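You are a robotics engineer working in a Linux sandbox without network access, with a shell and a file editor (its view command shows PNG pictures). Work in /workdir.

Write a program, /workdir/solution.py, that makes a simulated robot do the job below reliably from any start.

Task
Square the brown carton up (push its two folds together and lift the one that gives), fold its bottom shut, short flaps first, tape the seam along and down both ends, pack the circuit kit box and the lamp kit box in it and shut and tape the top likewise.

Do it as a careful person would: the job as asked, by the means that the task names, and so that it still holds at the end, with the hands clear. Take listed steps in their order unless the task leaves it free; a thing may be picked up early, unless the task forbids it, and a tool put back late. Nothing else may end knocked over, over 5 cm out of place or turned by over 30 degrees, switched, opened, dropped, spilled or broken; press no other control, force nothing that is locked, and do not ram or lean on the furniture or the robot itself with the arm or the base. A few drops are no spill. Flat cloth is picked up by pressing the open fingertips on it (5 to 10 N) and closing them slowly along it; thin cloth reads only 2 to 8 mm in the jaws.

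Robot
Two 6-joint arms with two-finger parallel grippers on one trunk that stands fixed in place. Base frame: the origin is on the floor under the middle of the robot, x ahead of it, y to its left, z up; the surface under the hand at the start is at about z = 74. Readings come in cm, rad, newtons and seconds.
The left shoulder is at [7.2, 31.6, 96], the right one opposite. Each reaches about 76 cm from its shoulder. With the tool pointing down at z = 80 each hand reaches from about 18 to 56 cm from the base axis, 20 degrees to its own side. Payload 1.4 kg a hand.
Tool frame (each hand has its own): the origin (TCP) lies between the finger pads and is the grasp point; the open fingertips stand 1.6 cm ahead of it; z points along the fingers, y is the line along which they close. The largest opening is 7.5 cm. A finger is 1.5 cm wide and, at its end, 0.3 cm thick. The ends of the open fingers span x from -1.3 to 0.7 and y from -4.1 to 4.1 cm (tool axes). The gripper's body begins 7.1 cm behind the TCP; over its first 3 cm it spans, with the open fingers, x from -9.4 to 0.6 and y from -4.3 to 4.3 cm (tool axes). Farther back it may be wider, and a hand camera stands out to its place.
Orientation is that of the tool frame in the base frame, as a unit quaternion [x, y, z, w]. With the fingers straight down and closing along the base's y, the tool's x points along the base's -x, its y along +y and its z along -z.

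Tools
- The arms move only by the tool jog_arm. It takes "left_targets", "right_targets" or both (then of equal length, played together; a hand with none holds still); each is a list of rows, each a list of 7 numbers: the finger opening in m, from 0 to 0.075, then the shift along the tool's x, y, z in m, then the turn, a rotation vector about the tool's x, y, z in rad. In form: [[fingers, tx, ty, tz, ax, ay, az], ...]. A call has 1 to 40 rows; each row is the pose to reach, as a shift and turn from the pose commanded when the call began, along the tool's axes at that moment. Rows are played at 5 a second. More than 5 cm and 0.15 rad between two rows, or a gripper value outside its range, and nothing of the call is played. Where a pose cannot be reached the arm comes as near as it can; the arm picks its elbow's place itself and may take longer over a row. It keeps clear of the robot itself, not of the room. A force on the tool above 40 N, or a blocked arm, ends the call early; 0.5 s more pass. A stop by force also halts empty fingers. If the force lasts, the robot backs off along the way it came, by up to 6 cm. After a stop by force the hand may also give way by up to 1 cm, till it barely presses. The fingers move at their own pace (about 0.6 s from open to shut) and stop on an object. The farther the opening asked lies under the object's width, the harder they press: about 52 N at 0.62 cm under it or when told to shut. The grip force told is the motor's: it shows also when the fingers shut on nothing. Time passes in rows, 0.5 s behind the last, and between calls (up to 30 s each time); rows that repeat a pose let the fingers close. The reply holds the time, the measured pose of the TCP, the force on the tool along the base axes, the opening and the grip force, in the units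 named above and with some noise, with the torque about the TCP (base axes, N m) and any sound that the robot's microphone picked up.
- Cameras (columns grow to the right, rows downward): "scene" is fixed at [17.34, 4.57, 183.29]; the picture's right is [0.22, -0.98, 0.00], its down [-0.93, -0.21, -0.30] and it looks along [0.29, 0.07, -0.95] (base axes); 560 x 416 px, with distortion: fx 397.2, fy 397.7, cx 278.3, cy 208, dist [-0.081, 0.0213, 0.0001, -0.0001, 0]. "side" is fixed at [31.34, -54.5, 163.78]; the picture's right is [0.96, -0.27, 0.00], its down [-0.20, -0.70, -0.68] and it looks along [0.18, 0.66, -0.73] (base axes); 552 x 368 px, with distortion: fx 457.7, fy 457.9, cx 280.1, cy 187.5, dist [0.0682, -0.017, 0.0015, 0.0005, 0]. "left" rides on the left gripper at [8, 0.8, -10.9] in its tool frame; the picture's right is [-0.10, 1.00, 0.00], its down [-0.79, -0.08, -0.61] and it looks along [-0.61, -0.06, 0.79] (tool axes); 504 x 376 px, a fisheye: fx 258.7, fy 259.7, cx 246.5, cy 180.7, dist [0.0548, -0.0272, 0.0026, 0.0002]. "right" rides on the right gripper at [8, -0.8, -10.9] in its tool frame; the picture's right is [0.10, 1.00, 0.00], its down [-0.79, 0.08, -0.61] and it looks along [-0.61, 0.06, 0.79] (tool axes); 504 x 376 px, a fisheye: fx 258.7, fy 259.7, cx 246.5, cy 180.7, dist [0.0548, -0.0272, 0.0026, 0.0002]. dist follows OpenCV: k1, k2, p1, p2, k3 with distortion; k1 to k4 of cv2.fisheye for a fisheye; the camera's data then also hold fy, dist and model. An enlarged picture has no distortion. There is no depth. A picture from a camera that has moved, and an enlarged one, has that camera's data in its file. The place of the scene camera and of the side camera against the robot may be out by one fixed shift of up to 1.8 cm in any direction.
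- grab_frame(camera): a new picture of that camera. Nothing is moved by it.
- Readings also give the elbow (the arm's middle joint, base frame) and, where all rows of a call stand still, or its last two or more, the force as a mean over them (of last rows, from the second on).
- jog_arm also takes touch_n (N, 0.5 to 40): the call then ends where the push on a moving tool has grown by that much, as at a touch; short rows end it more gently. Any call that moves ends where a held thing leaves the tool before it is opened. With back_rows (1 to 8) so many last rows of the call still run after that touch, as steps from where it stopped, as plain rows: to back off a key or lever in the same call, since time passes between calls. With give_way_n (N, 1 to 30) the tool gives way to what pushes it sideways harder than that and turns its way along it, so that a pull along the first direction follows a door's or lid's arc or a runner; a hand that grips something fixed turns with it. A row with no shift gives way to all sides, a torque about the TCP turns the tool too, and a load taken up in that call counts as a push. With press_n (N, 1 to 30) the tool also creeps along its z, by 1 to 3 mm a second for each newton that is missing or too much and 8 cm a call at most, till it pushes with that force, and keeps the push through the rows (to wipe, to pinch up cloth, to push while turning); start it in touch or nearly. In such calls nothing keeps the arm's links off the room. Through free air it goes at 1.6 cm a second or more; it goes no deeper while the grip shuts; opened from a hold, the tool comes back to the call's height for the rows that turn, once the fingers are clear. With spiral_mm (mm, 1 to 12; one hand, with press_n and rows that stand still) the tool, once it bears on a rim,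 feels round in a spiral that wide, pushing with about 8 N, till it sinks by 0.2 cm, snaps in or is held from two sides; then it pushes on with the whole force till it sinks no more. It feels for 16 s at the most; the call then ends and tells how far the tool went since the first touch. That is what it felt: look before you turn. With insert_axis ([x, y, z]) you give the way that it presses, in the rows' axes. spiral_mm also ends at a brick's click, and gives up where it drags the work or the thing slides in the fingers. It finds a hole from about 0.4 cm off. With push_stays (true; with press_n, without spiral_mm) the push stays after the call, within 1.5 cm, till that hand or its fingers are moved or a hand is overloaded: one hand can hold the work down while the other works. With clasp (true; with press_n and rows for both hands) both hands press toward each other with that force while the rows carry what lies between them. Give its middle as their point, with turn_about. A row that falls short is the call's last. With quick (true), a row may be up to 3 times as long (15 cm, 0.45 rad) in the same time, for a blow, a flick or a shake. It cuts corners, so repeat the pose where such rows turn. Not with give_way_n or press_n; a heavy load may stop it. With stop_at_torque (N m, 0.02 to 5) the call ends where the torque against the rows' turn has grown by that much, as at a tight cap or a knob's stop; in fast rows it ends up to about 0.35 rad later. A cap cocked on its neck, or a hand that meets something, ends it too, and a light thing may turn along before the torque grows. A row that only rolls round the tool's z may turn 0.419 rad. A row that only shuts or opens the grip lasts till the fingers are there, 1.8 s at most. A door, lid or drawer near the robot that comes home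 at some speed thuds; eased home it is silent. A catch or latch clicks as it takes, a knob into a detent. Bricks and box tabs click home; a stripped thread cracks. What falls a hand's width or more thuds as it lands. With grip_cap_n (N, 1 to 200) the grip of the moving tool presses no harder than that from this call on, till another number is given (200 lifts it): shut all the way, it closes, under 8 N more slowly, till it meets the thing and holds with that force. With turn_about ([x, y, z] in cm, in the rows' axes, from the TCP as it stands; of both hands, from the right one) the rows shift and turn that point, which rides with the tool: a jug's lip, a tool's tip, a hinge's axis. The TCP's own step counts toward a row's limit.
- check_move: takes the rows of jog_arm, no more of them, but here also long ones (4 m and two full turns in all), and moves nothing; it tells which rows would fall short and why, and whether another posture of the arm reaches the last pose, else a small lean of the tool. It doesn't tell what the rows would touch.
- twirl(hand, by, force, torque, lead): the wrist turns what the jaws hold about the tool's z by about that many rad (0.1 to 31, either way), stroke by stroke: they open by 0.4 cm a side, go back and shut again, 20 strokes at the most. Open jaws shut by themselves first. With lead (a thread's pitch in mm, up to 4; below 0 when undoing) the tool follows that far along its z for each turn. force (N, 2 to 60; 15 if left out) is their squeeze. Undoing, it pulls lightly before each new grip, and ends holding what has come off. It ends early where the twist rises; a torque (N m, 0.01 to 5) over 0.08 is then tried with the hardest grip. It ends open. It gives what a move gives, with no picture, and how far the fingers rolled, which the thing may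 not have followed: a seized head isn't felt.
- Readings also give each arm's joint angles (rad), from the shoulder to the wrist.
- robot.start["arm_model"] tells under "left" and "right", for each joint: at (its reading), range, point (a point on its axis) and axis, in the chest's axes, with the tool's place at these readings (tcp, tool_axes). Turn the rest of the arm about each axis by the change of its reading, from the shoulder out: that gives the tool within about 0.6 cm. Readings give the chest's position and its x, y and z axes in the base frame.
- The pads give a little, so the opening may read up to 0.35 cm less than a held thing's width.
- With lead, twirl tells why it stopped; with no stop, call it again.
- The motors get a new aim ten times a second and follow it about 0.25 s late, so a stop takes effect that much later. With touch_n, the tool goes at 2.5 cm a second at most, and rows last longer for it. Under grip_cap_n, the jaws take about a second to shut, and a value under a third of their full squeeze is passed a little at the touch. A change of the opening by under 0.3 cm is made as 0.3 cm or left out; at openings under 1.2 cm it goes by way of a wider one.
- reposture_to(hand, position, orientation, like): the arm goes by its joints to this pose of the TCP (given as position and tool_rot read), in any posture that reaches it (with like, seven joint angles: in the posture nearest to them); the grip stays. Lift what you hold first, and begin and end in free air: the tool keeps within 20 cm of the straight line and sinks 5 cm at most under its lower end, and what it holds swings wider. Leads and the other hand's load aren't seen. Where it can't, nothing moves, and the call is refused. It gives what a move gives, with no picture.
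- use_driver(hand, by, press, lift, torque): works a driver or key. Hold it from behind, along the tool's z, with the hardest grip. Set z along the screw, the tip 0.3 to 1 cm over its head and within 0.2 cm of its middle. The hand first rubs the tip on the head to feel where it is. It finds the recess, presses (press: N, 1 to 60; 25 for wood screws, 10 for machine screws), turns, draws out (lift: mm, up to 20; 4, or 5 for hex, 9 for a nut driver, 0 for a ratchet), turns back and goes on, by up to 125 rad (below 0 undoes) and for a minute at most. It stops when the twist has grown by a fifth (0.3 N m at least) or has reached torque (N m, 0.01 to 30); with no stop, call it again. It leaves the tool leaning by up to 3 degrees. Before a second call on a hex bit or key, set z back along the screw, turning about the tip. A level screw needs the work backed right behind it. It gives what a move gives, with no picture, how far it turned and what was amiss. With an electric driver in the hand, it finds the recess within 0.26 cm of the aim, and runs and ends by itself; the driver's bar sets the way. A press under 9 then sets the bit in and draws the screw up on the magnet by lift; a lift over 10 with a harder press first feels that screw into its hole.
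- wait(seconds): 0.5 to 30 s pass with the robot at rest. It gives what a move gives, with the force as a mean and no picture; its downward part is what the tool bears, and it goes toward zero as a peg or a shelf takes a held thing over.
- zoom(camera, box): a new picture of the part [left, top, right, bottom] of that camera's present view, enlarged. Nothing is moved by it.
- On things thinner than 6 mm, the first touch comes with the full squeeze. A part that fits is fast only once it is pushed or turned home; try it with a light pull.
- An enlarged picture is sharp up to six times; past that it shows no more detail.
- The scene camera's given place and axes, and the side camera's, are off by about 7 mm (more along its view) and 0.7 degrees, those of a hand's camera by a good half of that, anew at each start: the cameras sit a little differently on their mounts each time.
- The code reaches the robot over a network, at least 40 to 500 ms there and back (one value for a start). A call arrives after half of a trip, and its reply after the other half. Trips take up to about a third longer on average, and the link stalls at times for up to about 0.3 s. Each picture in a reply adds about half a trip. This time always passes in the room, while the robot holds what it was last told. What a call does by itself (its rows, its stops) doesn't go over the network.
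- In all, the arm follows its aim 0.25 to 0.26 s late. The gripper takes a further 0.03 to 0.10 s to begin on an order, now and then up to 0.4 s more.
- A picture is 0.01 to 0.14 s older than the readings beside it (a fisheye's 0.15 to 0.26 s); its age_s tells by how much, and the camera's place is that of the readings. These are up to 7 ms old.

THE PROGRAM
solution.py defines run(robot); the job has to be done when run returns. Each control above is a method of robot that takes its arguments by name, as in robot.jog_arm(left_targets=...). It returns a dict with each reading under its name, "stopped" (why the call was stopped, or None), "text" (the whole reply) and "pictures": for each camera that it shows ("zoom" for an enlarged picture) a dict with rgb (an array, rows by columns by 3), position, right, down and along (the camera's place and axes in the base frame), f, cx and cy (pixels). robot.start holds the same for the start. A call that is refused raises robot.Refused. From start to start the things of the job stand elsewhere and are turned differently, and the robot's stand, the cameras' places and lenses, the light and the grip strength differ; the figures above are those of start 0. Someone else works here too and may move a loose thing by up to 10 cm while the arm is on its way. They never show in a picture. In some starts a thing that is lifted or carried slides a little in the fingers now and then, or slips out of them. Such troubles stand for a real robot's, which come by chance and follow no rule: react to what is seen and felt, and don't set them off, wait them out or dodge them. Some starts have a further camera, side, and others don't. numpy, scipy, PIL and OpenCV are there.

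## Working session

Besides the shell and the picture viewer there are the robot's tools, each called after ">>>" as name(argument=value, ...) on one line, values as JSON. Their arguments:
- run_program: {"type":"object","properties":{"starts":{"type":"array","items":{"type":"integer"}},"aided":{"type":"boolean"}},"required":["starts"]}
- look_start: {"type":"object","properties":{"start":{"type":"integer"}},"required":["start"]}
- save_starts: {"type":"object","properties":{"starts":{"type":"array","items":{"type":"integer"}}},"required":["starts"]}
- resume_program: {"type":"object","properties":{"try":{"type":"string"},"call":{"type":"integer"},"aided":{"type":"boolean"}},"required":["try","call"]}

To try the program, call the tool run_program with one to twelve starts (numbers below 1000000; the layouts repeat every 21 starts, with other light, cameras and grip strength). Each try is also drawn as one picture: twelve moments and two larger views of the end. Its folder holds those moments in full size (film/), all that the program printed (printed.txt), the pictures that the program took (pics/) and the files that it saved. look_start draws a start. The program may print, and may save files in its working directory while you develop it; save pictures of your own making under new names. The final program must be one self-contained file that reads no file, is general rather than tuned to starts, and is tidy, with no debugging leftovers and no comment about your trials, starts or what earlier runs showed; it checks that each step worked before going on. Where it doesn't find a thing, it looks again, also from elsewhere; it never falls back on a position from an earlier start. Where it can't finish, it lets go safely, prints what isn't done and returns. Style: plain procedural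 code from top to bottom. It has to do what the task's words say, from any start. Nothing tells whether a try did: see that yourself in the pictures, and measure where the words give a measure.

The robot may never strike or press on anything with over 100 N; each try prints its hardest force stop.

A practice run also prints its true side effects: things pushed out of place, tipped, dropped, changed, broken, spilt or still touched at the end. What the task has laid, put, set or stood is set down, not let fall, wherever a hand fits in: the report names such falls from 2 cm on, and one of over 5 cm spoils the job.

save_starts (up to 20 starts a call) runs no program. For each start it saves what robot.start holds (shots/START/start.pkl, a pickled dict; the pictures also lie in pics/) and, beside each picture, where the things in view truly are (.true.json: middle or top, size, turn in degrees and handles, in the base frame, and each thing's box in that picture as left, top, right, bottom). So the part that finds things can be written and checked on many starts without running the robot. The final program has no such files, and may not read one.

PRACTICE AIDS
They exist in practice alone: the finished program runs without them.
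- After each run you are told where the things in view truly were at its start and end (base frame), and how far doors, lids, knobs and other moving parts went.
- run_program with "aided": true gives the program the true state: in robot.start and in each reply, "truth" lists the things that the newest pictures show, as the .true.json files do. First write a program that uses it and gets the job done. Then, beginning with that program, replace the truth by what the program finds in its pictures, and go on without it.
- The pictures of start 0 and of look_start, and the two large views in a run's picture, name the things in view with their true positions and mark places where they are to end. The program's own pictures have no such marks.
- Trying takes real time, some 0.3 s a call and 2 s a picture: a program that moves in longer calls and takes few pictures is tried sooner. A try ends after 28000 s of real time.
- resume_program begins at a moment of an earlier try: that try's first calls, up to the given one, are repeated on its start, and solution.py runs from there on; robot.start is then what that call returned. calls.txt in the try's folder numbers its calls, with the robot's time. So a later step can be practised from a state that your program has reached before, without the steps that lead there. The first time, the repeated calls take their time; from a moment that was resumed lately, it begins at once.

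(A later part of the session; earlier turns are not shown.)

```bash
cd /workdir && wc -l src/*.py && cat src/kin.py src/motion.py
```

```text
  113 src/dev.py
  133 src/fold.py
  227 src/kin.py
  150 src/kits.py
  172 src/motion.py
  209 src/pack.py
  375 src/sight.py
  211 src/square.py
  107 src/steps.py
  215 src/tape.py
 1912 total
import itertools
import re

import cv2
import numpy as np
from scipy.spatial.transform import Rotation


# All lengths are in cm. Poses are 4 x 4 matrices in the base frame.
HANDS = ("left", "right")
UP = np.array([0.0, 0.0, 1.0])
TABLE = 74.0
BASE = {"left": np.array([6.0, 30.0, 96.0]), "right": np.array([6.0, -30.0, 96.0])}
WRIST = np.array([-4.4, 0.0, -16.63])
TOOL0 = np.array([[0.0, 0, 1], [0, 1, 0], [-1, 0, 0]])
LOW = np.array([-2.57, -1.53, 0.33, -1.53, -1.53, -2.05])
HIGH = np.array([2.57, 2.05, 3.045, 1.53, 1.53, 2.05])
STIFF = np.array([250.0, 350.0, 350.0, 17.0, 15.0, 15.0])
FLEX = np.radians([0.0, 0.04, 0.035, 0.3, 0.2, 2.5])


# ---------------------------------------------------------------- geometry

def unit(v):
    return np.asarray(v, float) / np.linalg.norm(v)


def cross(a, b):
    return np.array([a[1] * b[2] - a[2] * b[1], a[2] * b[0] - a[0] * b[2], a[0] * b[1] - a[1] * b[0]])


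def spin(axis, rad):
    c, s = np.cos(rad), np.sin(rad)
    return np.array([[[1, 0, 0], [0, c, -s], [0, s, c]], [[c, 0, s], [0, 1, 0], [-s, 0, c]], [[c, -s, 0], [s, c, 0], [0, 0, 1]]]["xyz".index(axis)])


def rot(axis, deg):
    return spin(axis, np.radians(deg))


def frame(p, R=np.eye(3)):
    T = np.eye(4)
    T[:3, :3], T[:3, 3] = R, p
    return T


def twist(v):
    """The pose of a shift and a rotation vector."""
    return frame(v[:3], cv2.Rodrigues(np.array(v[3:6], float))[0])


def turn_of(R):
    return Rotation.from_matrix(R[:3, :3]).as_rotvec()


def at(T, p):
    return np.asarray(p, float) @ T[:3, :3].T + T[:3, 3]


def inv(T):
    return frame(-T[:3, 3] @ T[:3, :3], T[:3, :3].T)


def blend(A, B, s):
    R = A[:3, :3] @ cv2.Rodrigues(s * turn_of(inv(A) @ B))[0]
    return frame(A[:3, 3] + s * (B[:3, 3] - A[:3, 3]), R)


def apart(A, B):
    cosine = (np.trace(A[:3, :3].T @ B[:3, :3]) - 1) / 2
    return np.linalg.norm(A[:3, 3] - B[:3, 3]), np.arccos(np.clip(cosine, -1, 1))


def tool(heading, down, roll=0.0):
    """Fingers along a compass heading and pitched down; at roll 0 the jaws are level and the camera is underneath."""
    return rot("z", heading) @ rot("y", down) @ rot("x", roll) @ TOOL0


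def tip(point, R, spot=(-0.3, 0.0, 1.6)):
    """The tool pose that puts a spot of the tool (the fingertips if none is named) at a point."""
    return frame(np.asarray(point, float) - R @ spot, R)


# ---------------------------------------------------------------- arm model

def chain(hand, q):
    """Points on the six joint axes, the axes and the tool pose, for joint angles q."""
    R1 = spin("z", q[0])
    R2 = R1 @ spin("y", q[1])
    R3 = R2 @ spin("y", q[2] - np.pi / 2)
    R4 = R3 @ spin("y", q[3])
    R5 = R4 @ spin("z", q[4])
    R = R5 @ spin("x", q[5]) @ TOOL0
    shoulder = BASE[hand] + 2 * R1[:, 0]
    elbow = shoulder + 26.4 * R2[:, 2]
    cuff = elbow + R3 @ [24.5, 0, 6]
    wrist = cuff + 7.4 * R4[:, 0]
    points = np.array([BASE[hand], shoulder, elbow, cuff, wrist, wrist])
    axes = np.array([UP, R1[:, 1], R1[:, 1], R1[:, 1], R4[:, 2], R5[:, 0]])
    return points, axes, frame(wrist - R @ WRIST, R)


def joints(hand, T):
    """Joint angles for a tool pose, and the reach to spare."""
    w = at(T, WRIST) - BASE[hand]
    a1 = np.arctan2(w[1], w[0])
    M = spin("z", -a1) @ T[:3, :3] @ TOOL0.T
    a5 = np.arcsin(np.clip(M[1, 0], -1, 1))
    pitch = np.arctan2(-M[2, 0], M[0, 0])
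    a6 = np.arctan2(-M[1, 2], M[1, 1])
    r = np.hypot(w[0], w[1]) - 2.0 - 7.4 * np.cos(pitch)
    h = w[2] + 7.4 * np.sin(pitch)
    d = np.hypot(r, h)
    upper, fore = 26.4, np.hypot(24.5, 6.0)
    bend = np.arccos(np.clip((d * d - upper * upper - fore * fore) / (2 * upper * fore), -1, 1))
    a2 = np.arctan2(r, h) - np.arctan2(fore * np.sin(bend), upper + fore * np.cos(bend))
    a3 = bend + np.arctan2(6.0, 24.5)
    a4 = (pitch - (a2 + a3 - np.pi / 2) + np.pi) % (2 * np.pi) - np.pi
    return np.array([a1, a2, a3, a4, a5, a6]), upper + fore - d


def torques(points, axes, force, point):
    """Joint torques (N m) of a force (N) at a point."""
    return np.einsum("ij,ij->i", axes, np.cross(point - points, force)) / 100


def droop(hand, q):
    """How far the arm's own weight bends each joint behind its reading."""
    P, A, T = chain(hand, q)
    masses = [((P[1] + P[2]) / 2, 1.2), ((P[2] + P[3]) / 2, 1.0), ((P[3] + P[4]) / 2, 0.45), (P[4] + 3 * A[5], 0.4), (at(T, [-4, 0, -9]), 0.7)]
    return FLEX * sum(torques(P, A, -9.8 * kg * UP, p) * (np.arange(6) <= link + 1) for link, (p, kg) in enumerate(masses))


ARM = {hand: {"zero": np.zeros(6), "stand": np.eye(4), "mount": np.eye(4), "load": (0.0, np.zeros(3))} for hand in HANDS}


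def true_pose(hand, q):
    """Where the tool is when the joints read q."""
    return ARM[hand]["stand"] @ chain(hand, q + ARM[hand]["zero"] + droop(hand, q))[2]


def reading_for(hand, T):
    """What the joints read when the tool is at T, and the reach to spare."""
    q, spare = joints(hand, inv(ARM[hand]["stand"]) @ T)
    q = q - ARM[hand]["zero"]
    return q - droop(hand, q), spare


def margin(hand, T):
    """Room to the nearest joint limit in degrees; a centimetre of spare reach counts as 5."""
    q, spare = joints(hand, inv(ARM[hand]["stand"]) @ T)
    q = q - ARM[hand]["zero"]
    return min(np.degrees(min((q - LOW).min(), (HIGH - q).min())), 5 * spare)


def swing(hand, A, B, n=8):
    """Poses from A to B with the joints turning evenly."""
    a, b = reading_for(hand, A)[0], reading_for(hand, B)[0]
    return [true_pose(hand, a + s * (b - a)) for s in np.linspace(0, 1, n + 1)[1:-1]] + [B]


def aside(hand, T, deg):
    """A pose swung about the arm's first joint."""
    return frame(BASE[hand], rot("z", deg)) @ frame(-BASE[hand]) @ T


def balls(hand, T, gap):
    """The hand, its camera and the forearm as rows of x, y, z and radius."""
    finger = [(-0.3, 1.0, 0.6), (-0.6, -0.5, 0.8), (-0.3, -2.5, 0.9), (-2.2, -2.5, 0.9), (-0.5, -5, 1.1), (-3, -5, 1.1),
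              (-5, -5.5, 1.1), (-8.3, -7.3, 1.1), (-4.4, -7.3, 1.1), (-0.5, -7.3, 1.1)]
    side = 0.8 if hand == "left" else -0.8
    B = [[x, s * (gap / 2 + r - 0.4), z, r] for s in (-1, 1) for x, z, r in finger]
    B += [[x, y, -8.8, 1.5] for x in (-8, -4.4, -0.8) for y in (-2.9, 0, 2.9)]
    B += [[-4.4, 0, z, 3.2] for z in (-12, -16, -19.5)]
    B = np.array(B + [[2, side, -11.3, 0.7], [5, side, -11.3, 0.7], [8.6, side, -11.4, 1.7]])
    B[:, :3] = at(T, B[:, :3])
    P, A, _ = chain(hand, joints(hand, T)[0])
    arm = [[*(P[4] + 6 * A[4]), 3.5], [*P[3], 4.0]] + [[*(P[3] + s * (P[2] - P[3])), 3.8] for s in (0.25, 0.5, 0.75, 1)]
    return np.vstack([B, arm])


def gap_to(B, box, half):
    """Distance from each ball to a box with that pose and those half sizes."""
    q = np.abs(at(inv(box), B[:, :3])) - half
    return np.linalg.norm(np.maximum(q, 0), axis=1) + np.minimum(q.max(1), 0) - B[:, 3]


def hand_gap(left, right, left_gap=0.0, right_gap=0.0):
    A, B = balls("left", left, left_gap), balls("right", right, right_gap)
    return (np.linalg.norm(A[:, None, :3] - B[None, :, :3], axis=2) - A[:, None, 3] - B[None, :, 3]).min()


BEAM = (frame([3, 0, 85]), np.array([13.5, 44, 4.5]))


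def clear(hand, T, gap, boxes=()):
    """Room between a hand and the table, its own upper arm, the robot's beam and the given boxes."""
    B = balls(hand, T, gap)
    behind = (B[:, :3] - T[:3, 3]) @ T[:3, 2] < -4
    shoulder, elbow = chain(hand, joints(hand, T)[0])[0][1:3]
    bone, rel = unit(elbow - shoulder), B[:35, :3] - shoulder
    own = np.linalg.norm(rel - np.outer(np.clip(rel @ bone, 0, 26), bone), axis=1) - B[:35, 3] - 4
    return min([(B[behind, 2] - B[behind, 3] - TABLE).min(), own.min()] + [gap_to(B, *box).min() for box in [BEAM, *boxes]])


def ease(hand, poses, gap=0.0, boxes=(), least=-np.inf):
    """How easily a hand takes some poses, up to 12: its joints' margin, with each centimetre of room counted as 5.
    The count is given up once it falls under the least that matters."""
    worst = 12.0
    for T in poses:
        worst = min(worst, margin(hand, T)) if worst > least else worst
    for T in poses:
        worst = min(worst, 5 * clear(hand, T, gap, boxes)) if worst > least else worst
    return worst


def choose(options, score):
    """The best of some (cost, option) pairs, by score(option, least) less the cost, and its score."""
    best = (-np.inf, None, -np.inf)
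    for cost, option in sorted(options, key=lambda pair: pair[0]):
        if 12 - cost <= best[0]:
            break
        value = score(option, best[0] + cost)
        if value - cost > best[0]:
            best = (value - cost, option, value)
    return best[1:]


# ---------------------------------------------------------------- moving

STATE = {}
NO_PUSH = (np.zeros(3), np.array([0.0, 0.0, 1.6]))


class Stuck(Exception):
    """A step could not be done."""


class Dropped(Stuck):
    """A thing has left the hand that carried it."""


def note(reply):
    """Keep the readings of a reply."""
    STATE["heard"] = STATE.get("heard", "") + str(reply.get("heard") or "")
    for hand, arm in ARM.items():
        if hand + "_position" in reply:
            arm["read"] = frame(reply[hand + "_position"], Rotation.from_quat(reply[hand + "_tool_rot"]).as_matrix())
            arm["q"] = joints(hand, arm["read"])[0]
            arm["pose"] = true_pose(hand, arm["q"])
            arm["force"] = np.array(reply[hand + "_force"])
            arm["gap"] = reply[hand + "_finger_gap"]
            arm["posture"] = list(reply[hand + "_joint angles"])
    return reply


def call(name, **arguments):
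    return note(getattr(STATE["robot"], name)(**arguments))


def adopt(hand):
    """Take the measured pose as the commanded one."""
    arm = ARM[hand]
    arm.update(sent=arm["read"], aim=arm["pose"], trim=np.zeros(6), lead=np.zeros(6), push=NO_PUSH)


def resync(hand):
    """Give the controller the last pose again as an absolute one, so that what it was told is known exactly."""
    arm = ARM[hand]
    print("resync", hand, f1(miss(hand))) #D
    try:
        call("reposture_to", hand=hand, position=arm["sent"][:3, 3].tolist(), like=arm["posture"],
             orientation=Rotation.from_matrix(arm["sent"][:3, :3]).as_quat().tolist())
        arm["lost"] = False
    except STATE["robot"].Refused as why:
        print("refused", why) #D
        adopt(hand)


def lead(hand, T, force, spot):
    """How far each soft joint has to be told beyond its place to bear its load and to exert a force with a spot of the tool."""
    P, A, _ = chain(hand, joints(hand, T)[0])
    weight, centre = ARM[hand]["load"]
    return (torques(P, A, force, at(T, spot)) + torques(P, A, weight * UP, at(T, centre))) / STIFF


def lag(hand):
    """How far each joint is from where the aim needs it, leaving out the direction in which the tool pushes."""
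    arm = ARM[hand]
    force, spot = arm["push"]
    along = force / max(np.linalg.norm(force), 1e-9)
    short = along * (along @ (at(arm["pose"], spot) - at(arm["aim"], spot)))
    return reading_for(hand, frame(short) @ arm["aim"])[0] - arm["q"]


def move(left=None, right=None, step=3.0, turn=0.12, hold=0, fresh=False, learn=(), **options):
    """Move one hand or both through waypoints; tell why the move was stopped, if it was.

    A waypoint is a pose, (pose, opening), (pose, opening, force) or (pose, opening, force, spot of the tool that exerts
    it); an opening of None stays as it is. The hands reach their n-th waypoints together. The hands named in learn add
    their present lag to a trim of their joints, which lasts until a move is fresh.
    """
    ways = {hand: way if isinstance(way, list) else [way] for hand, way in zip(HANDS, (left, right)) if way is not None}
    count = max(map(len, ways.values()))
    knots = {}
    for hand, way in ways.items():
        arm = ARM[hand]
        trim = np.clip(arm["trim"] + lag(hand), -0.2, 0.2) if hand in learn else arm["trim"]
        knots[hand] = [{key: arm[key] for key in ("aim", "grip", "lead", "trim")}]
        for i, point in enumerate(way + way[-1:] * (count - len(way))):
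            point = point if isinstance(point, tuple) else (point,)
            pose, grip, force, spot = point + (None, *NO_PUSH)[len(point) - 1:]
            knots[hand].append({"aim": pose, "grip": knots[hand][-1]["grip"] if grip is None else grip, "push": (force, spot),
                                "lead": lead(hand, pose, force, spot), "trim": trim * (1 - fresh * (i + 1) / count)})
    path = {hand: [] for hand in knots}
    for i in range(count):
        parts = 1
        for a, b in (k[i:i + 2] for k in knots.values()):
            far, angle = apart(a["aim"], b["aim"])
            more = np.abs(a["lead"] + a["trim"] - b["lead"] - b["trim"]) @ [50, 50, 40, 25, 18, 5]
            parts = max(parts, int(np.ceil((far + more / 3) / step)), int(np.ceil((angle + more / 25) / turn)))
        for hand, k in knots.items():
            for s in np.arange(1, parts + 1) / parts:
                row = {key: k[i][key] + s * (k[i + 1][key] - k[i][key]) for key in ("grip", "lead", "trim")}
                row.update(aim=blend(k[i]["aim"], k[i + 1]["aim"], s), push=k[i + 1]["push"])
                row["sent"] = chain(hand, np.clip(reading_for(hand, row["aim"])[0] + row["lead"] + row["trim"], LOW, HIGH))[2]
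                path[hand].append(row)
    for rows in path.values():
        rows += rows[-1:] * hold
    return play(path, options)


def check_loads(stopped):
    for hand, arm in ARM.items():
        if arm.get("held") and (arm["gap"] < 1 or f"({hand} hand): the held thing left" in stopped):
            name = arm["held"]["name"]
            arm.update(held=None, load=(0.0, np.zeros(3)))
            raise Dropped(f"the {name} slipped out of the fingers")


def play(path, options):
    """Send the rows of a path, in as many calls as it takes."""
    done, total = 0, len(next(iter(path.values())))
    while done < total:
        targets, first = {}, {hand: {key: ARM[hand][key] for key in rows[0]} for hand, rows in path.items()}
        for hand, rows in path.items():
            steps = [(row["grip"], inv(ARM[hand]["sent"]) @ row["sent"]) for row in rows[done:done + 40]]
            targets[hand + "_targets"] = [[float(np.clip(grip, 0, 7.5)) / 100, *(D[:3, 3] / 100).tolist(), *turn_of(D).tolist()] for grip, D in steps]
        reply = call("jog_arm", **targets, **options)
        stopped = reply["stopped"]
        if not stopped:
            done = min(done + 40, total)
            for hand, rows in path.items():
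                arm = ARM[hand]
                arm.update(rows[done - 1])
                if f"{hand} hand out of reach" in reply["text"]:
                    print(f"[{S['n']}] SHORT", hand, f1(miss(hand)), re.search(hand + " hand out of reach.*", reply["text"]).group(0)[55:200]) #D
                    arm["lost"] = True
                    if apart(arm["sent"], arm["read"])[0] > 4:
                        arm["sent"] = arm["read"]
            check_loads("")
            continue
        found = re.search(r"row (\d+)", stopped)
        reached = min(done + (int(found.group(1)) if found else 1), total)
        for hand, rows in path.items():
            arm = ARM[hand]
            line = [first[hand]] + rows[done:reached]
            passed = [blend(a["sent"], b["sent"], s) for a, b in zip(line, line[1:]) for s in np.linspace(0, 1, 6)]
            sent = min(passed, key=lambda T: np.dot(apart(T, arm["read"]), [1, 10]))
            if "measured one" in stopped and (len(path) == 1 or hand + " hand" in stopped):
                sent = arm["read"]
            arm.update(sent=sent, aim=true_pose(hand, joints(hand, sent)[0]), trim=np.zeros(6), lead=np.zeros(6), push=NO_PUSH, grip=rows[reached - 1]["grip"], lost=True)
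        check_loads(stopped)
        if "held thing left" not in stopped:
            return stopped
        done = reached
    return None


def miss(hand):
    """How far the tool is from its aim."""
    return ARM[hand]["pose"][:3, 3] - ARM[hand]["aim"][:3, 3]


def settle(*hands, rounds=3, within=0.15):
    """Trim the joints until the tools are at their aims."""
    for _ in range(rounds):
        ways = {}
        for hand in hands:
            arm = ARM[hand]
            if np.dot(apart(arm["pose"], true_pose(hand, arm["q"] + lag(hand))), [1, 6]) > within:
                ways[hand] = (arm["aim"], None, *arm["push"])
        if not ways or move(**ways, step=1.0, hold=1, learn=hands):
            break


def shifted(hand, by):
    return frame(by) @ ARM[hand]["aim"]
```

```bash
cd /workdir && cat src/sight.py src/dev.py
```

```text
# ---------------------------------------------------------------- seeing

MOUNT = {camera: np.eye(4) for camera in ("left", "right", "scene")}
TINT = {}
GREEN = np.array([-0.21, -0.145])
COLOUR = {"card": (0.22, -0.33), "yellow": (0.1, -0.9), "purple": (0.4, 0.33), "red": (0.8, -0.1), "orange": (0.35, -0.85)}
WIDE = np.array([[400.0, 0, 560], [0, 400, 340], [0, 0, 1]])
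GRID = np.mgrid[15:105:0.5, -75:75:0.5].transpose(1, 2, 0)
PARK = (24, 48, 99, 0, 85, 0)
VIEWS = [(30, 28, 103, -35, 20, -100), (45, 12, 95, -100, 20, -100), (45, 18, 90, -95, 58, 0), (55, 30, 90, 20, 40, -70),
         (27, 17, 90, 15, 60, 25), (48, 15, 95, -5, 20, 100), (45, 12, 90, -40, 20, 100), (25, 20, 90, -10, 80, 90)]
LOOKOUTS = [(33, 42, 103, 10, 72, 0), (36, 28, 103, -20, 72, 0), (33, 18, 103, -45, 72, 0)]


def block(low, high):
    """The six faces of a cuboid."""
    cube = [np.roll([s, a, b], k) for k in range(3) for s in (-1, 1) for a, b in ((-1, -1), (-1, 1), (1, 1), (1, -1))]
    return (np.add(low, high) + np.reshape(cube, (6, 4, 3)) * np.subtract(high, low)) / 2


def drum(x, y, radius, low, high):
    """The faces of an upright cylinder."""
    half = radius * np.tan(np.pi / 16)
    return np.vstack([at(frame([x, y, 0], rot("z", a)), block([-radius, -half, low], [radius, half, high])) for a in np.arange(0, 180, 22.5)])


KIT = block([-7.95, -2.35, 0], [7.95, 2.35, 6.45])
SHAPES = {
    "carton": {"card": np.vstack([block([-18.4, -12.7, 0], [3.5, 12.7, 0.35]), block([3.5, -12.45, 0.3], [18.4, 12.45, 0.7]),
                                       block([-18.4, -12.45, 0.35], [-3.5, 12.45, 0.8]), block([-3.5, -12.7, 0.9], [18.4, 12.7, 1.25])])},
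    "circuit kit box": {"purple": KIT},
    "lamp kit box": {"yellow": KIT},
    "tape gun": {"orange": drum(-10.7, 6.2, 5.3, 0.6, 5.4), "red": block([-29.5, 2.6, 1.4], [-16.8, 4.6, 4.5])},
}
PLACE = {}


def placed(x, y, yaw, z=0.0):
    return frame([x, y, TABLE + z], rot("z", yaw))


def place_of(T):
    return np.array([T[0, 3], T[1, 3], np.degrees(np.arctan2(T[1, 0], T[0, 0]))])


def moved(shape, place):
    return [(colour, at(placed(*place), faces)) for colour, faces in shape.items()]


def mirrored(hand, x, y, z, heading, down, roll):
    """A pose that is written for the left hand, for either hand."""
    side = 1 if hand == "left" else -1
    return frame([x, side * y, z], tool(side * heading, down, side * roll))


def lens(shot):
    return np.array([[shot["f"], 0, shot["cx"]], [0, shot.get("fy", shot["f"]), shot["cy"]], [0, 0, 1]])


def given_pose(shot):
    return frame(shot["position"], Rotation.from_matrix(np.column_stack([shot["right"], shot["down"], shot["along"]])).as_matrix())


def eye(picture):
    """Where the camera of a picture truly stood."""
    camera = picture["camera"]
    carrier = true_pose(camera, picture["q"]) if camera in HANDS else np.eye(4)
    return carrier @ picture["seat"] @ MOUNT[camera]


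def project(picture, points):
    p = at(inv(picture["eye"]), points) @ picture["lens"].T
    return np.clip(p[..., :2] / np.maximum(p[..., 2:], 1e-3), -1e4, 1e4)


def look(camera="scene", centre=None, reach=25.0):
    """A new picture without distortion: of a hand's camera, of the whole scene, or of the scene round a point."""
    if camera in HANDS:
        shot = call("grab_frame", camera=camera)["pictures"][camera]
        rgb = cv2.fisheye.undistortImage(shot["rgb"], lens(shot), np.array(shot["dist"], float), Knew=WIDE, new_size=(1120, 700))
        picture = {"rgb": rgb, "lens": WIDE, "seat": inv(ARM[camera]["read"]) @ given_pose(shot), "q": ARM[camera]["q"]}
    else:
        whole = STATE["scene"]
        box = size = np.array([0, 0, *whole["size"]])
        if centre is not None:
            middle = project({"eye": given_pose(whole), "lens": lens(whole)}, centre)
            half = whole["f"] * reach / np.linalg.norm(np.subtract(centre, whole["position"]))
            middle = np.clip(middle, half / 2, size[2:] - half / 2)
            box = np.clip(np.r_[middle - half, middle + half], 0, np.tile(size[2:], 2))
        shot = call("zoom", camera=camera, box=[int(b) for b in box])["pictures"]["zoom"]
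        picture = {"rgb": shot["rgb"], "lens": lens(shot), "seat": given_pose(shot)}
    logs = np.log(cv2.GaussianBlur(picture["rgb"].astype(np.float32), (0, 0), 1.0) + 4)
    picture.update(camera=camera, chroma=logs[..., ::2] - logs[..., 1:2])
    picture["eye"] = eye(picture)
    return picture


def learn_tints(pictures):
    """Each camera's colour cast, from how it shows the green table."""
    for camera in {p["camera"] for p in pictures}:
        colours = np.vstack([p["chroma"][::4, ::4][p["rgb"][::4, ::4, 1] > 45] for p in pictures if p["camera"] == camera])
        TINT[camera] = np.median(colours[colours[:, 0] < np.percentile(colours[:, 0], 8) + 0.06], axis=0) - GREEN


def likeness(picture, colour):
    """+1 where a picture shows a colour, -1 where it shows the table, 0 elsewhere."""
    if colour not in picture:
        axis = np.array(COLOUR[colour]) - GREEN
        x = picture["chroma"] - TINT[picture["camera"]] - GREEN
        along, beside = x @ (axis / (axis @ axis)), x @ unit([axis[1], -axis[0]])
        near = (np.abs(beside) < 0.11 + 0.12 * np.clip(along, 0, 2) * np.linalg.norm(axis)) & (along < 2) & (picture["rgb"].max(2) > 12)
        picture[colour] = (np.clip(2 * along - 1, -1, 1) * near).astype(np.float32)
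    return picture[colour]


def sample(picture, colour, points):
    """The likeness to a colour that a picture shows at a two-dimensional array of points."""
    return cv2.remap(likeness(picture, colour), project(picture, points).astype(np.float32), None, cv2.INTER_LINEAR)


def top_view(picture, colour, height):
    return sample(picture, colour, np.dstack([GRID, np.full(GRID.shape[:2], TABLE + height)]))


def search(pictures, shape, yaws):
    """The place on the table where the footprint of a shape suits the pictures best."""
    views = {colour: sum(top_view(p, colour, 0.7 * faces[..., 2].max()) for p in pictures) for colour, faces in shape.items()}
    best = (-np.inf,)
    for yaw in yaws:
        score = 0
        for colour, faces in moved(shape, (0, 0, yaw)):
            inside = np.zeros((129, 129), np.float32)
            for quad in faces:
                cv2.fillConvexPoly(inside, np.rint(2 * quad[:, 1::-1] + 64).astype(np.int32), 1)
            ring = cv2.dilate(inside, np.ones((9, 9))) - inside
            score = score + cv2.filter2D(views[colour], -1, inside / inside.sum() - 0.5 * ring / ring.sum(), borderType=cv2.BORDER_CONSTANT)
        best = max(best, (score.max(), *GRID.reshape(-1, 2)[score.argmax()], yaw))
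    return np.array(best[1:])


def dots(faces):
    """Points along the sides of faces."""
    s = np.linspace(0.05, 0.95, 10)[:, None, None, None]
    return (faces * (1 - s) + np.roll(faces, -1, axis=1) * s).reshape(-1, 3)


def outline(picture, colour, faces, reach):
    """The dots of some faces that are seen on their outline, the outward normals there, how far out the outline is seen
    (in pixels) and how many dots nothing else hides."""
    corners, points = project(picture, faces), project(picture, dots(faces))
    size = np.array(picture["rgb"].shape[1::-1])
    ahead = (at(inv(picture["eye"]), faces)[..., 2] > 3).all(1)
    mask = np.zeros(size[::-1], np.float32)
    for quad in corners[ahead]:
        cv2.fillConvexPoly(mask, (16 * quad).astype(np.int32), 1, shift=4)
    side = np.roll(corners, -1, axis=1) - corners
    normal = side[..., ::-1] * [1, -1] / (np.linalg.norm(side, axis=2, keepdims=True) + 1e-9)
    normal *= np.sign((normal * (corners - corners.mean(1, keepdims=True))).sum(2, keepdims=True)) * ahead[:, None, None]
    normal = np.tile(normal.reshape(-1, 2), (10, 1))

    def profile(image, index, steps):
        xy = (points[index, None] + normal[index, None] * steps[:, None]).astype(np.float32)
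        return cv2.remap(image, xy, None, cv2.INTER_LINEAR) if len(index) else xy[..., 0]

    index = np.flatnonzero(((points > 2) & (points < size - 3)).all(1) & normal.any(1))
    index = index[profile(mask, index, np.array([1.5, 5.0])).max(1) < 0.3]
    index = index[np.unique((points[index] // 7) @ [1, 1000], return_index=True)[1]]
    sums = np.pad(profile(likeness(picture, colour), index, np.arange(-reach - 5, reach + 5) + 0.5).cumsum(1), ((0, 0), (1, 0)))
    inner, outer = sums[:, 5:-5] - sums[:, :-10], sums[:, 10:] - sums[:, 5:-5]
    best = (inner - outer - 0.02 * np.abs(np.arange(-reach, reach + 1))).argmax(1)
    plain = (np.abs(sums[:, reach + 4] - sums[:, reach]) > 2.2) & (np.abs(sums[:, reach + 10] - sums[:, reach + 6]) > 2.2)
    inner, outer = inner[np.arange(len(best)), best], outer[np.arange(len(best)), best]
    seen = (inner > 1.8) & (outer < -1.8)
    return index[seen], normal[index[seen]], (best - reach + (inner + outer) / 2)[seen], np.sum(seen | plain)


def fit(pictures, model, guess, spread, reaches=(40, 25, 15, 8, 5)):
    """Fit the numbers of a model, which gives colours and faces, to the outlines in some pictures.

    Gives the numbers, their uncertainties and the share of the outlines that is seen where the model has it.
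    """
    values, spread = np.array(guess, float), np.array(spread, float)

    def across(values, found):
        points = [dots(faces) for _, faces in model(values)]
        return np.concatenate([(project(p, P[f[0]]) * f[1]).sum(1) for (p, P), f in zip(itertools.product(pictures, points), found)])

    for reach in reaches:
        found = [outline(p, *part, reach) for p, part in itertools.product(pictures, model(values))]
        off, now = np.concatenate([f[2] for f in found]), across(values, found)
        J = 100 * np.array([across(values + d, found) - now for d in np.diag(spread / 100)]).T
        change = np.zeros(len(values))
        for _ in range(5):
            weighted = J.T * 0.15 / ((reach / 5) ** 2 + (off - J @ change) ** 2)
            doubt = np.linalg.inv(weighted @ J + np.eye(len(values)))
            change = doubt @ (weighted @ off - (values - guess) / spread)
        values += change * spread
    model(values)
    return values, np.sqrt(np.diag(doubt)) * spread, np.sum(np.abs(off - J @ change) < 2.5) / max(1, sum(f[3] for f in found))


def locate(pictures, shape, guess, loose=1.0):
    """The place of a shape near a guess, or None if the pictures do not bear it out."""
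    place, doubt, share = fit(pictures, lambda v: moved(shape, v), guess, [5, 5, 15])
    if os.environ.get("V") or share < .65: print("  locate", list(shape), f1(doubt, 2), round(share, 2)) #D
    return place if share > 0.5 and (doubt / loose < [0.25, 0.25, 1.3]).all() else None


def survey(picture):
    """Map how far each place on the table is from its edge, or from anything on it but the things of the job."""
    free = (top_view(picture, "card", 0) < -0.3).astype(np.uint8)
    taken, lens_at = np.zeros_like(free), picture["eye"][:3, 3]
    for name, place in PLACE.items():
        points = np.vstack([faces for _, faces in moved(SHAPES[name], place)]).reshape(-1, 3) - lens_at
        shadow = lens_at + points * (TABLE - lens_at[2]) / points[:, 2:]
        cv2.fillConvexPoly(taken, cv2.convexHull(np.rint(2 * (shadow[:, :2] - GRID[0, 0])[:, ::-1]).astype(np.int32)), 1)
    table = cv2.fillConvexPoly(np.zeros_like(free), cv2.convexHull(cv2.findNonZero(cv2.erode(free, np.ones((5, 5))))), 1)
    free = cv2.medianBlur(free | cv2.dilate(taken, np.ones((5, 5))) & cv2.dilate(table, np.ones((5, 5))), 5)
    STATE["room"] = (cv2.distanceTransform(free, cv2.DIST_L2, 5) - cv2.distanceTransform(1 - free, cv2.DIST_L2, 5)) / 2


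def rim(T, x, y):
    """Points round a level rectangle with these half sizes."""
    return at(T, [[a * x, b * y, 0] for a in (-1, -0.5, 0, 0.5, 1) for b in (-1, 0, 1)])


def room(points):
    """How far the outermost of some points is inside the free part of the table."""
    index = np.clip(np.rint(2 * (points[:, :2] - GRID[0, 0])).astype(int), 0, np.array(GRID.shape[:2]) - 1)
    return STATE["room"][index[:, 0], index[:, 1]].min()


def set_errors(errors, pictures):
    """Put errors into the model: per arm those of its joints, stand and camera, then the scene camera's and the table's height."""
    for hand, e in zip(HANDS, errors[:36].reshape(2, 3, 6)):
        ARM[hand].update(zero=e[0].copy(), stand=frame(BASE[hand] + errors[42] * UP) @ twist(e[1]) @ frame(-BASE[hand]))
        MOUNT[hand] = twist(e[2])
    MOUNT["scene"] = twist(errors[36:42])
    for picture in pictures:
        picture["eye"] = eye(picture)


def adjust(pictures, names):
    """Fit the errors of the arms and cameras, and the places of some things, to the pictures."""
    def model(values):
        set_errors(values[:43], pictures)
        return [part for name, place in zip(names, values[43:].reshape(-1, 3)) for part in moved(SHAPES[name], place)]

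    arm = [0.045] * 6 + [0.5, 0.5, 0.3, 0.007, 0.007, 0.002] + [0.3] * 3 + [0.008] * 3
    spread = arm * 2 + [1.3] * 3 + [0.014] * 3 + [0.7] + [4, 4, 8] * len(names)
    values, _, share = fit(pictures, model, np.r_[np.zeros(43), np.ravel([PLACE[name] for name in names])], spread, (80, 50, 30, 20, 12, 8, 5, 4))
    PLACE.update(zip(names, values[43:].reshape(-1, 3)))
    return share


# ---------------------------------------------------------------- getting about

def bounds(name, place=None):
    """The pose and half sizes of the box round a thing."""
    points = np.vstack(list(SHAPES[name].values())).reshape(-1, 3)
    low, high = points.min(0), points.max(0)
    return placed(*(PLACE[name] if place is None else place)) @ frame((low + high) / 2), (high - low) / 2


def look_at(name, place=None):
    box, half = bounds(name, place)
    return look("scene", box[:3, 3], np.linalg.norm(half) + 7)


def boxes_of(name):
    if name != "tape gun":
        return [bounds(name)]
    parts = (([-10.7, 6.2], [4.9, 4.9]), ([-22, 3.6], [7.5, 1.2]), ([-4, 1.5], [5.5, 3]))
    return [(placed(*PLACE[name]) @ frame([*middle, 2.9]), np.array([*half, 2.9])) for middle, half in parts]


def obstacles(*but):
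    return [box for name in PLACE if name not in but for box in boxes_of(name)]


def distance(points, boxes):
    """How far the nearest of some points is from the nearest of some boxes."""
    return min([np.inf] + [gap_to(np.c_[points, np.zeros(len(points))], *box).min() for box in boxes])


def raised(hand, T, by):
    """A pose lifted by that much, or as near to it as the arm gets."""
    return true_pose(hand, np.clip(reading_for(hand, frame(by * UP) @ T)[0], LOW + 0.1, HIGH - 0.1)) if by else T


def travel(left=None, right=None, but=()):
    """Bring hands to (pose, opening) through free air, over whatever stands in the way."""
    ways = {}
    for hand, goal in zip(HANDS, (left, right)):
        if goal is not None:
            (B, opening), A, routes = goal, ARM[hand]["aim"], []
            for up, down in sorted(itertools.product((0, 4, 9, 15), repeat=2), key=sum):
                route = [raised(hand, A, up)] + swing(hand, raised(hand, A, up), raised(hand, B, down), 8)
                routes.append((min(clear(hand, T, max(opening, ARM[hand]["grip"]), obstacles(*but)) for T in route), route))
                if routes[-1][0] > 2.5:
                    break
            route = max(routes, key=lambda r: r[0])[1]
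            ways[hand] = [route[0]] + [(T, opening) for T in route[1:] + [B]]
    move(**ways, step=4.2, turn=0.125, hold=1, fresh=True)


def park(*hands):
    travel(**{hand: (mirrored(hand, *PARK), 0) for hand in hands})
    for hand in hands:
        if ARM[hand].get("lost") or np.linalg.norm(miss(hand)) > 2.5:
            resync(hand)


def find(name, hands=HANDS):
    """Look for a thing: where it was, then all over the table, then with the given hands out of the way and through their cameras."""
    shape, yaws = SHAPES[name], np.arange(-180, 180 if name == "tape gun" else 0, 6)
    last = PLACE.get(name)
    for stage in range(4):
        if stage == 0 and last is not None:
            place = locate([look_at(name)], shape, last)
        else:
            pictures = []
            if stage == 3:
                for view in LOOKOUTS:
                    travel(**{hand: (mirrored(hand, *view), 0) for hand in hands})
                    pictures += [look(hand) for hand in hands]
            if stage >= 2 and hands:
                park(*hands)
            guess = search(pictures + [look()], shape, yaws)
            place = locate(pictures + [look_at(name, guess)], shape, guess)
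        if place is not None:
            if name != "tape gun":
                place[2] += 180 * np.round(((-90 if last is None else last[2]) - place[2]) / 180)
            PLACE[name] = place
            return placed(*place)
    raise Stuck(f"the {name} is not to be seen")


def calibrate():
    """Find the things, and the errors of the arms and cameras, by looking at the things from many sides."""
    names = ["carton", "circuit kit box", "lamp kit box"]
    park(*HANDS)
    for _ in range(3):
        pictures = [look()]
        learn_tints(pictures)
        for name in names:
            pictures.append(look("scene", find(name)[:3, 3], 26 if name == "carton" else 16))
        for views in zip(VIEWS, VIEWS[::-1]):
            move(**{hand: swing(hand, ARM[hand]["aim"], mirrored(hand, *view), 6) for hand, view in zip(HANDS, views)}, step=4.5, turn=0.14, hold=2)
            pictures += [look(hand) for hand in HANDS]
        park(*HANDS)
        before = [PLACE[name] for name in names]
        if max(np.abs(at(find(name), [8, 0, 0]) - at(placed(*place), [8, 0, 0])).max() for name, place in zip(names, before)) > 0.6:
            continue
        learn_tints(pictures)
        share = adjust(pictures, names)
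        for hand, arm in ARM.items():
            arm.update(pose=true_pose(hand, arm["q"]), aim=true_pose(hand, joints(hand, arm["sent"])[0]))
        if share > 0.5:
            gun = locate(pictures, SHAPES["tape gun"], search(pictures, SHAPES["tape gun"], range(-180, 180, 6)))
            PLACE["tape gun"] = gun if gun is not None else place_of(find("tape gun"))
            survey(pictures[0])
            return
    raise Stuck("the cameras do not agree on where the things are")


def begin(robot):
    whole = robot.start["pictures"]["scene"]
    STATE.update(robot=robot, packed=[], scene={**whole, "rgb": None, "size": whole["rgb"].shape[1::-1]})
    note(robot.start)
    for hand in HANDS:
        adopt(hand)
        ARM[hand]["grip"] = ARM[hand]["gap"]


import time, pickle, builtins, os
np.set_printoptions(precision=2, suppress=True, linewidth=150)
LOG = open("log.txt", "a"); DRY = bool(os.environ.get("DRY"))
def print(*a): builtins.print(*a, file=LOG, flush=True)
PICS = False; S = STATE; KEPT = ("ARM", "MOUNT", "TINT", "PLACE", "SHAPES")
def f1(v, n=1): return ",".join(f"{x:.{n}f}" for x in v)
def seen(r):
    if "truth" in r:
        S.setdefault("truth", {}).update({t["name"]: t for t in r["truth"]})
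        if r.get("pictures"): S["seen"] = {t["name"] for t in r["truth"]}
_begin, _call, _play, _find, _calibrate, _look = begin, call, play, find, calibrate, look
def begin(robot):
    if RESUME:
        import base64
        st = pickle.loads(base64.b64decode(RESUME))
        for k in KEPT: globals()[k].update(st.pop(k))
        for k in list(PLACE):
            if k not in st["placed"]: del PLACE[k]
        S.update(st, robot=robot)
        if not DRY: note(robot.start)
    else: S.update(n=0); _begin(robot)
    seen(robot.start); watch(robot.start)
def watch(r):
    if DRY: return
    for t in r.get("truth", []):
        n = t["name"].replace("red ", "")
        if n not in ("tape gun", "circuit kit box", "lamp kit box", "brown carton"): continue
        c = np.array(t["centre"]); h = next((h for h in HANDS if (ARM[h].get("held") or {}).get("name") == n), None)
        if h: c = at(inv(ARM[h]["pose"]), mine(c))
        old = S.setdefault("watch", {}).get(n); key = h or "-"
        if old and old[0] == key:
            d = np.linalg.norm(c - old[1])
            if d < (1.3 if h else 1.0): continue
            if h or n != "brown carton" or min(np.linalg.norm(ARM[k]["pose"][:3, 3] - c) for k in HANDS) > 28 and d > 2:
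                if n not in S.get("packed", []) or h: print(f"[{S['n']}] ** {n} {'slid in hand' if h else 'moved'} {f1(c - old[1])} tilt {t.get('tilt')}")
        S["watch"][n] = (key, c)
def record():
    with open("states.pkl", "ab") as f: pickle.dump({**{k: v for k, v in S.items() if k != "robot"}, **{k: globals()[k] for k in KEPT}, "placed": list(PLACE)}, f)
def call(name, **kw):
    record(); S["n"] += 1
    r = _call(name, **kw); seen(r); watch(r)
    for h in HANDS:
        if h + "_ft_torque" in r: ARM[h]["torque"] = np.array(r[h + "_ft_torque"])
    if r.get("heard") and "rip" not in str(r["heard"]): print(f"[{S['n']}] heard", r["heard"])
    if r.get("stopped") and "as was asked" not in r["stopped"]: print(f"[{S['n']}] STOP", r["stopped"][:150])
    return r
def play(path, options):
    for h, rows in path.items():
        m = min(margin(h, r["aim"]) for r in rows); c = min(clear(h, r["aim"], r["grip"], [b for n in PLACE if n not in ("carton", S.get("busy")) for b in boxes_of(n)]) for r in rows)
        if m < 1 or c < 0.3: print(f"!! [{S['n']}] {h} margin {m:.1f} clear {c:.1f}", np.degrees(reading_for(h, min((r["aim"] for r in rows), key=lambda T: margin(h, T)))[0]).round())
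    n = len(next(iter(path.values())))
    g = min(hand_gap(a["sent"], b["sent"], a["grip"], b["grip"]) for a, b in zip(*(path.get(h, [ARM[h]] * n) for h in HANDS)))
    if g < 3.1: print(f"!! [{S['n']}] hands {g:.1f}")
    return _play(path, options)
def find(name, hands=HANDS):
    if DRY: return placed(*PLACE[name])
    n = S["n"]; old = PLACE.get(name); T = _find(name, hands)
    if S["n"] - n > 1 and old is not None: print(f"[{S['n']}] find {name} took {S['n'] - n} calls", f1(old), "->", f1(PLACE[name]))
    return T
_locate = locate
def locate(p, s, g, *a): return np.array(g, float) if DRY else _locate(p, s, g, *a)
def look(*a, **k): return None if DRY else _look(*a, **k)
def calibrate():
    if DRY:
        L = pickle.load(open("/workdir/layouts.pkl", "rb"))[int(os.environ["DRY"]) % 21]; PLACE.update(L["places"]); S["room"] = L["room"]; park(*HANDS); return
    _calibrate(); print(f"[{S['n']}] calibrated", *(f1(np.degrees(ARM[h]["zero"])) for h in HANDS), *map(f1, PLACE.values()))
    if "brown carton back wall" in S.get("truth", {}):
        b = S["truth"]["brown carton back wall"]; y = np.degrees(np.arctan2(b["axis"][1], b["axis"][0])) + 90
        S["G"] = placed(*PLACE["carton"]) @ frame([7.5, 0, 0], rot("z", .55)) @ inv(placed(*b["centre"][:2], y))
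def mine(p): return at(S.get("G", np.eye(4)), p)
def show(tag="", hands=HANDS):
    out = f"[{S['n']}] {tag} "
    for h in hands:
        h = {"l": "left", "r": "right"}.get(h, h); a = ARM[h]
        out += f"{h[0].upper()} {f1(a['pose'][:3,3])} e{f1(miss(h))}/{np.degrees(apart(a['pose'],a['aim'])[1]):.0f} F{f1(a['force'],0)} g{a['gap']:.1f} "
    print(out)
def parts(tag=""):
    T = S.get("truth", {})
    if "brown carton" not in T: return
    g = lambda n: f"{T['brown carton ' + n]['now']:.0f}" if 'brown carton ' + n in S.get("seen", T) else "-"
    c = T["brown carton"]
    print(f"[{S['n']}] {tag}", f"c {f1(cframe()[0])} y{c['yaw']:.0f} t{c['tilt']}", "wall", g("right wall"), g("left wall"),
          *(e[0] + "(lrfb) " + " ".join(g(f"{s} {e} flap") for s in ("left", "right", "front", "back")) for e in ("bottom", "top")))
def cframe():
    a, b = S["truth"]["brown carton"], S["truth"]["brown carton back wall"]
    return mine((np.array(a["centre"]) + b["centre"]) / 2), a["yaw"]
def snap(tag="", P=None, rad=24):
    if DRY: return
    if PICS: look("scene", bounds("carton")[0][:3, 3] if P is None else P, rad)
    parts(tag)
def gun_true(W):
    g = S["truth"]["red tape gun"]; c, h = (at(inv(W), mine(p)) for p in (g["centre"], g["handles"][0]))
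    d = h - c; l = np.degrees(np.arctan2(d[0], d[2])) - 9.8; G = gun_at(np.eye(4), 0, 0, l)
    r = c - at(G, [-14.15, 5.2, 0]); r[1] = c[1] - d[1] * 14.15 / 9.3
    m = inv(deck()) @ ARM["right"]["pose"] @ inv(STATE["grasp"])
    return f"roller true {f1(r)} l{l:.0f} read {f1(m[:3,3])} l{np.degrees(np.arctan2(-m[0,0],-m[2,0])):.0f}"
def glook(tag, cam=None, s=-11, rad=10):
    if DRY: return
    W = deck()
    if PICS: look("scene", at(W, [0, 0, 3]), 26)
    if "red tape gun" not in S.get("truth", {}): print(f"[{S['n']}] {tag} {f1(roller(W))}", S["heard"][S.get("told", 0):]); S["told"] = len(S["heard"]); return
    if cam and PICS: look2(cam, at(W, [s, 0, -2]), rad)
    c, y = cframe(); V = placed(*c[:2], y, S["top"]); V = V if V[:3, 0] @ W[:3, 0] > 0 else V @ frame([0, 0, 0], rot("z", 180))
    print(f"[{S['n']}] {tag} {gun_true(V)} F{f1(ARM['right']['force'] @ W[:3, :3], 0)} dc{f1(at(inv(W), c)[:2])} z{c[2]:.1f} y{y:.0f}", S["heard"][S.get("told", 0):]); S["told"] = len(S["heard"])
def look2(cam, P, rad):
    if DRY: return
    w = SIDE0 or S["robot"].start.get("pictures", {}).get("side")
    if not w: return
    m = project({"eye": given_pose(w), "lens": lens(w)}, P); h = w["f"] * rad / np.linalg.norm(np.subtract(P, w["position"]))
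    try: call("zoom", camera="side", box=[int(v) for v in np.clip(np.r_[m - h, m + h], 0, [552, 368] * 2)])
    except S["robot"].Refused: pass
```

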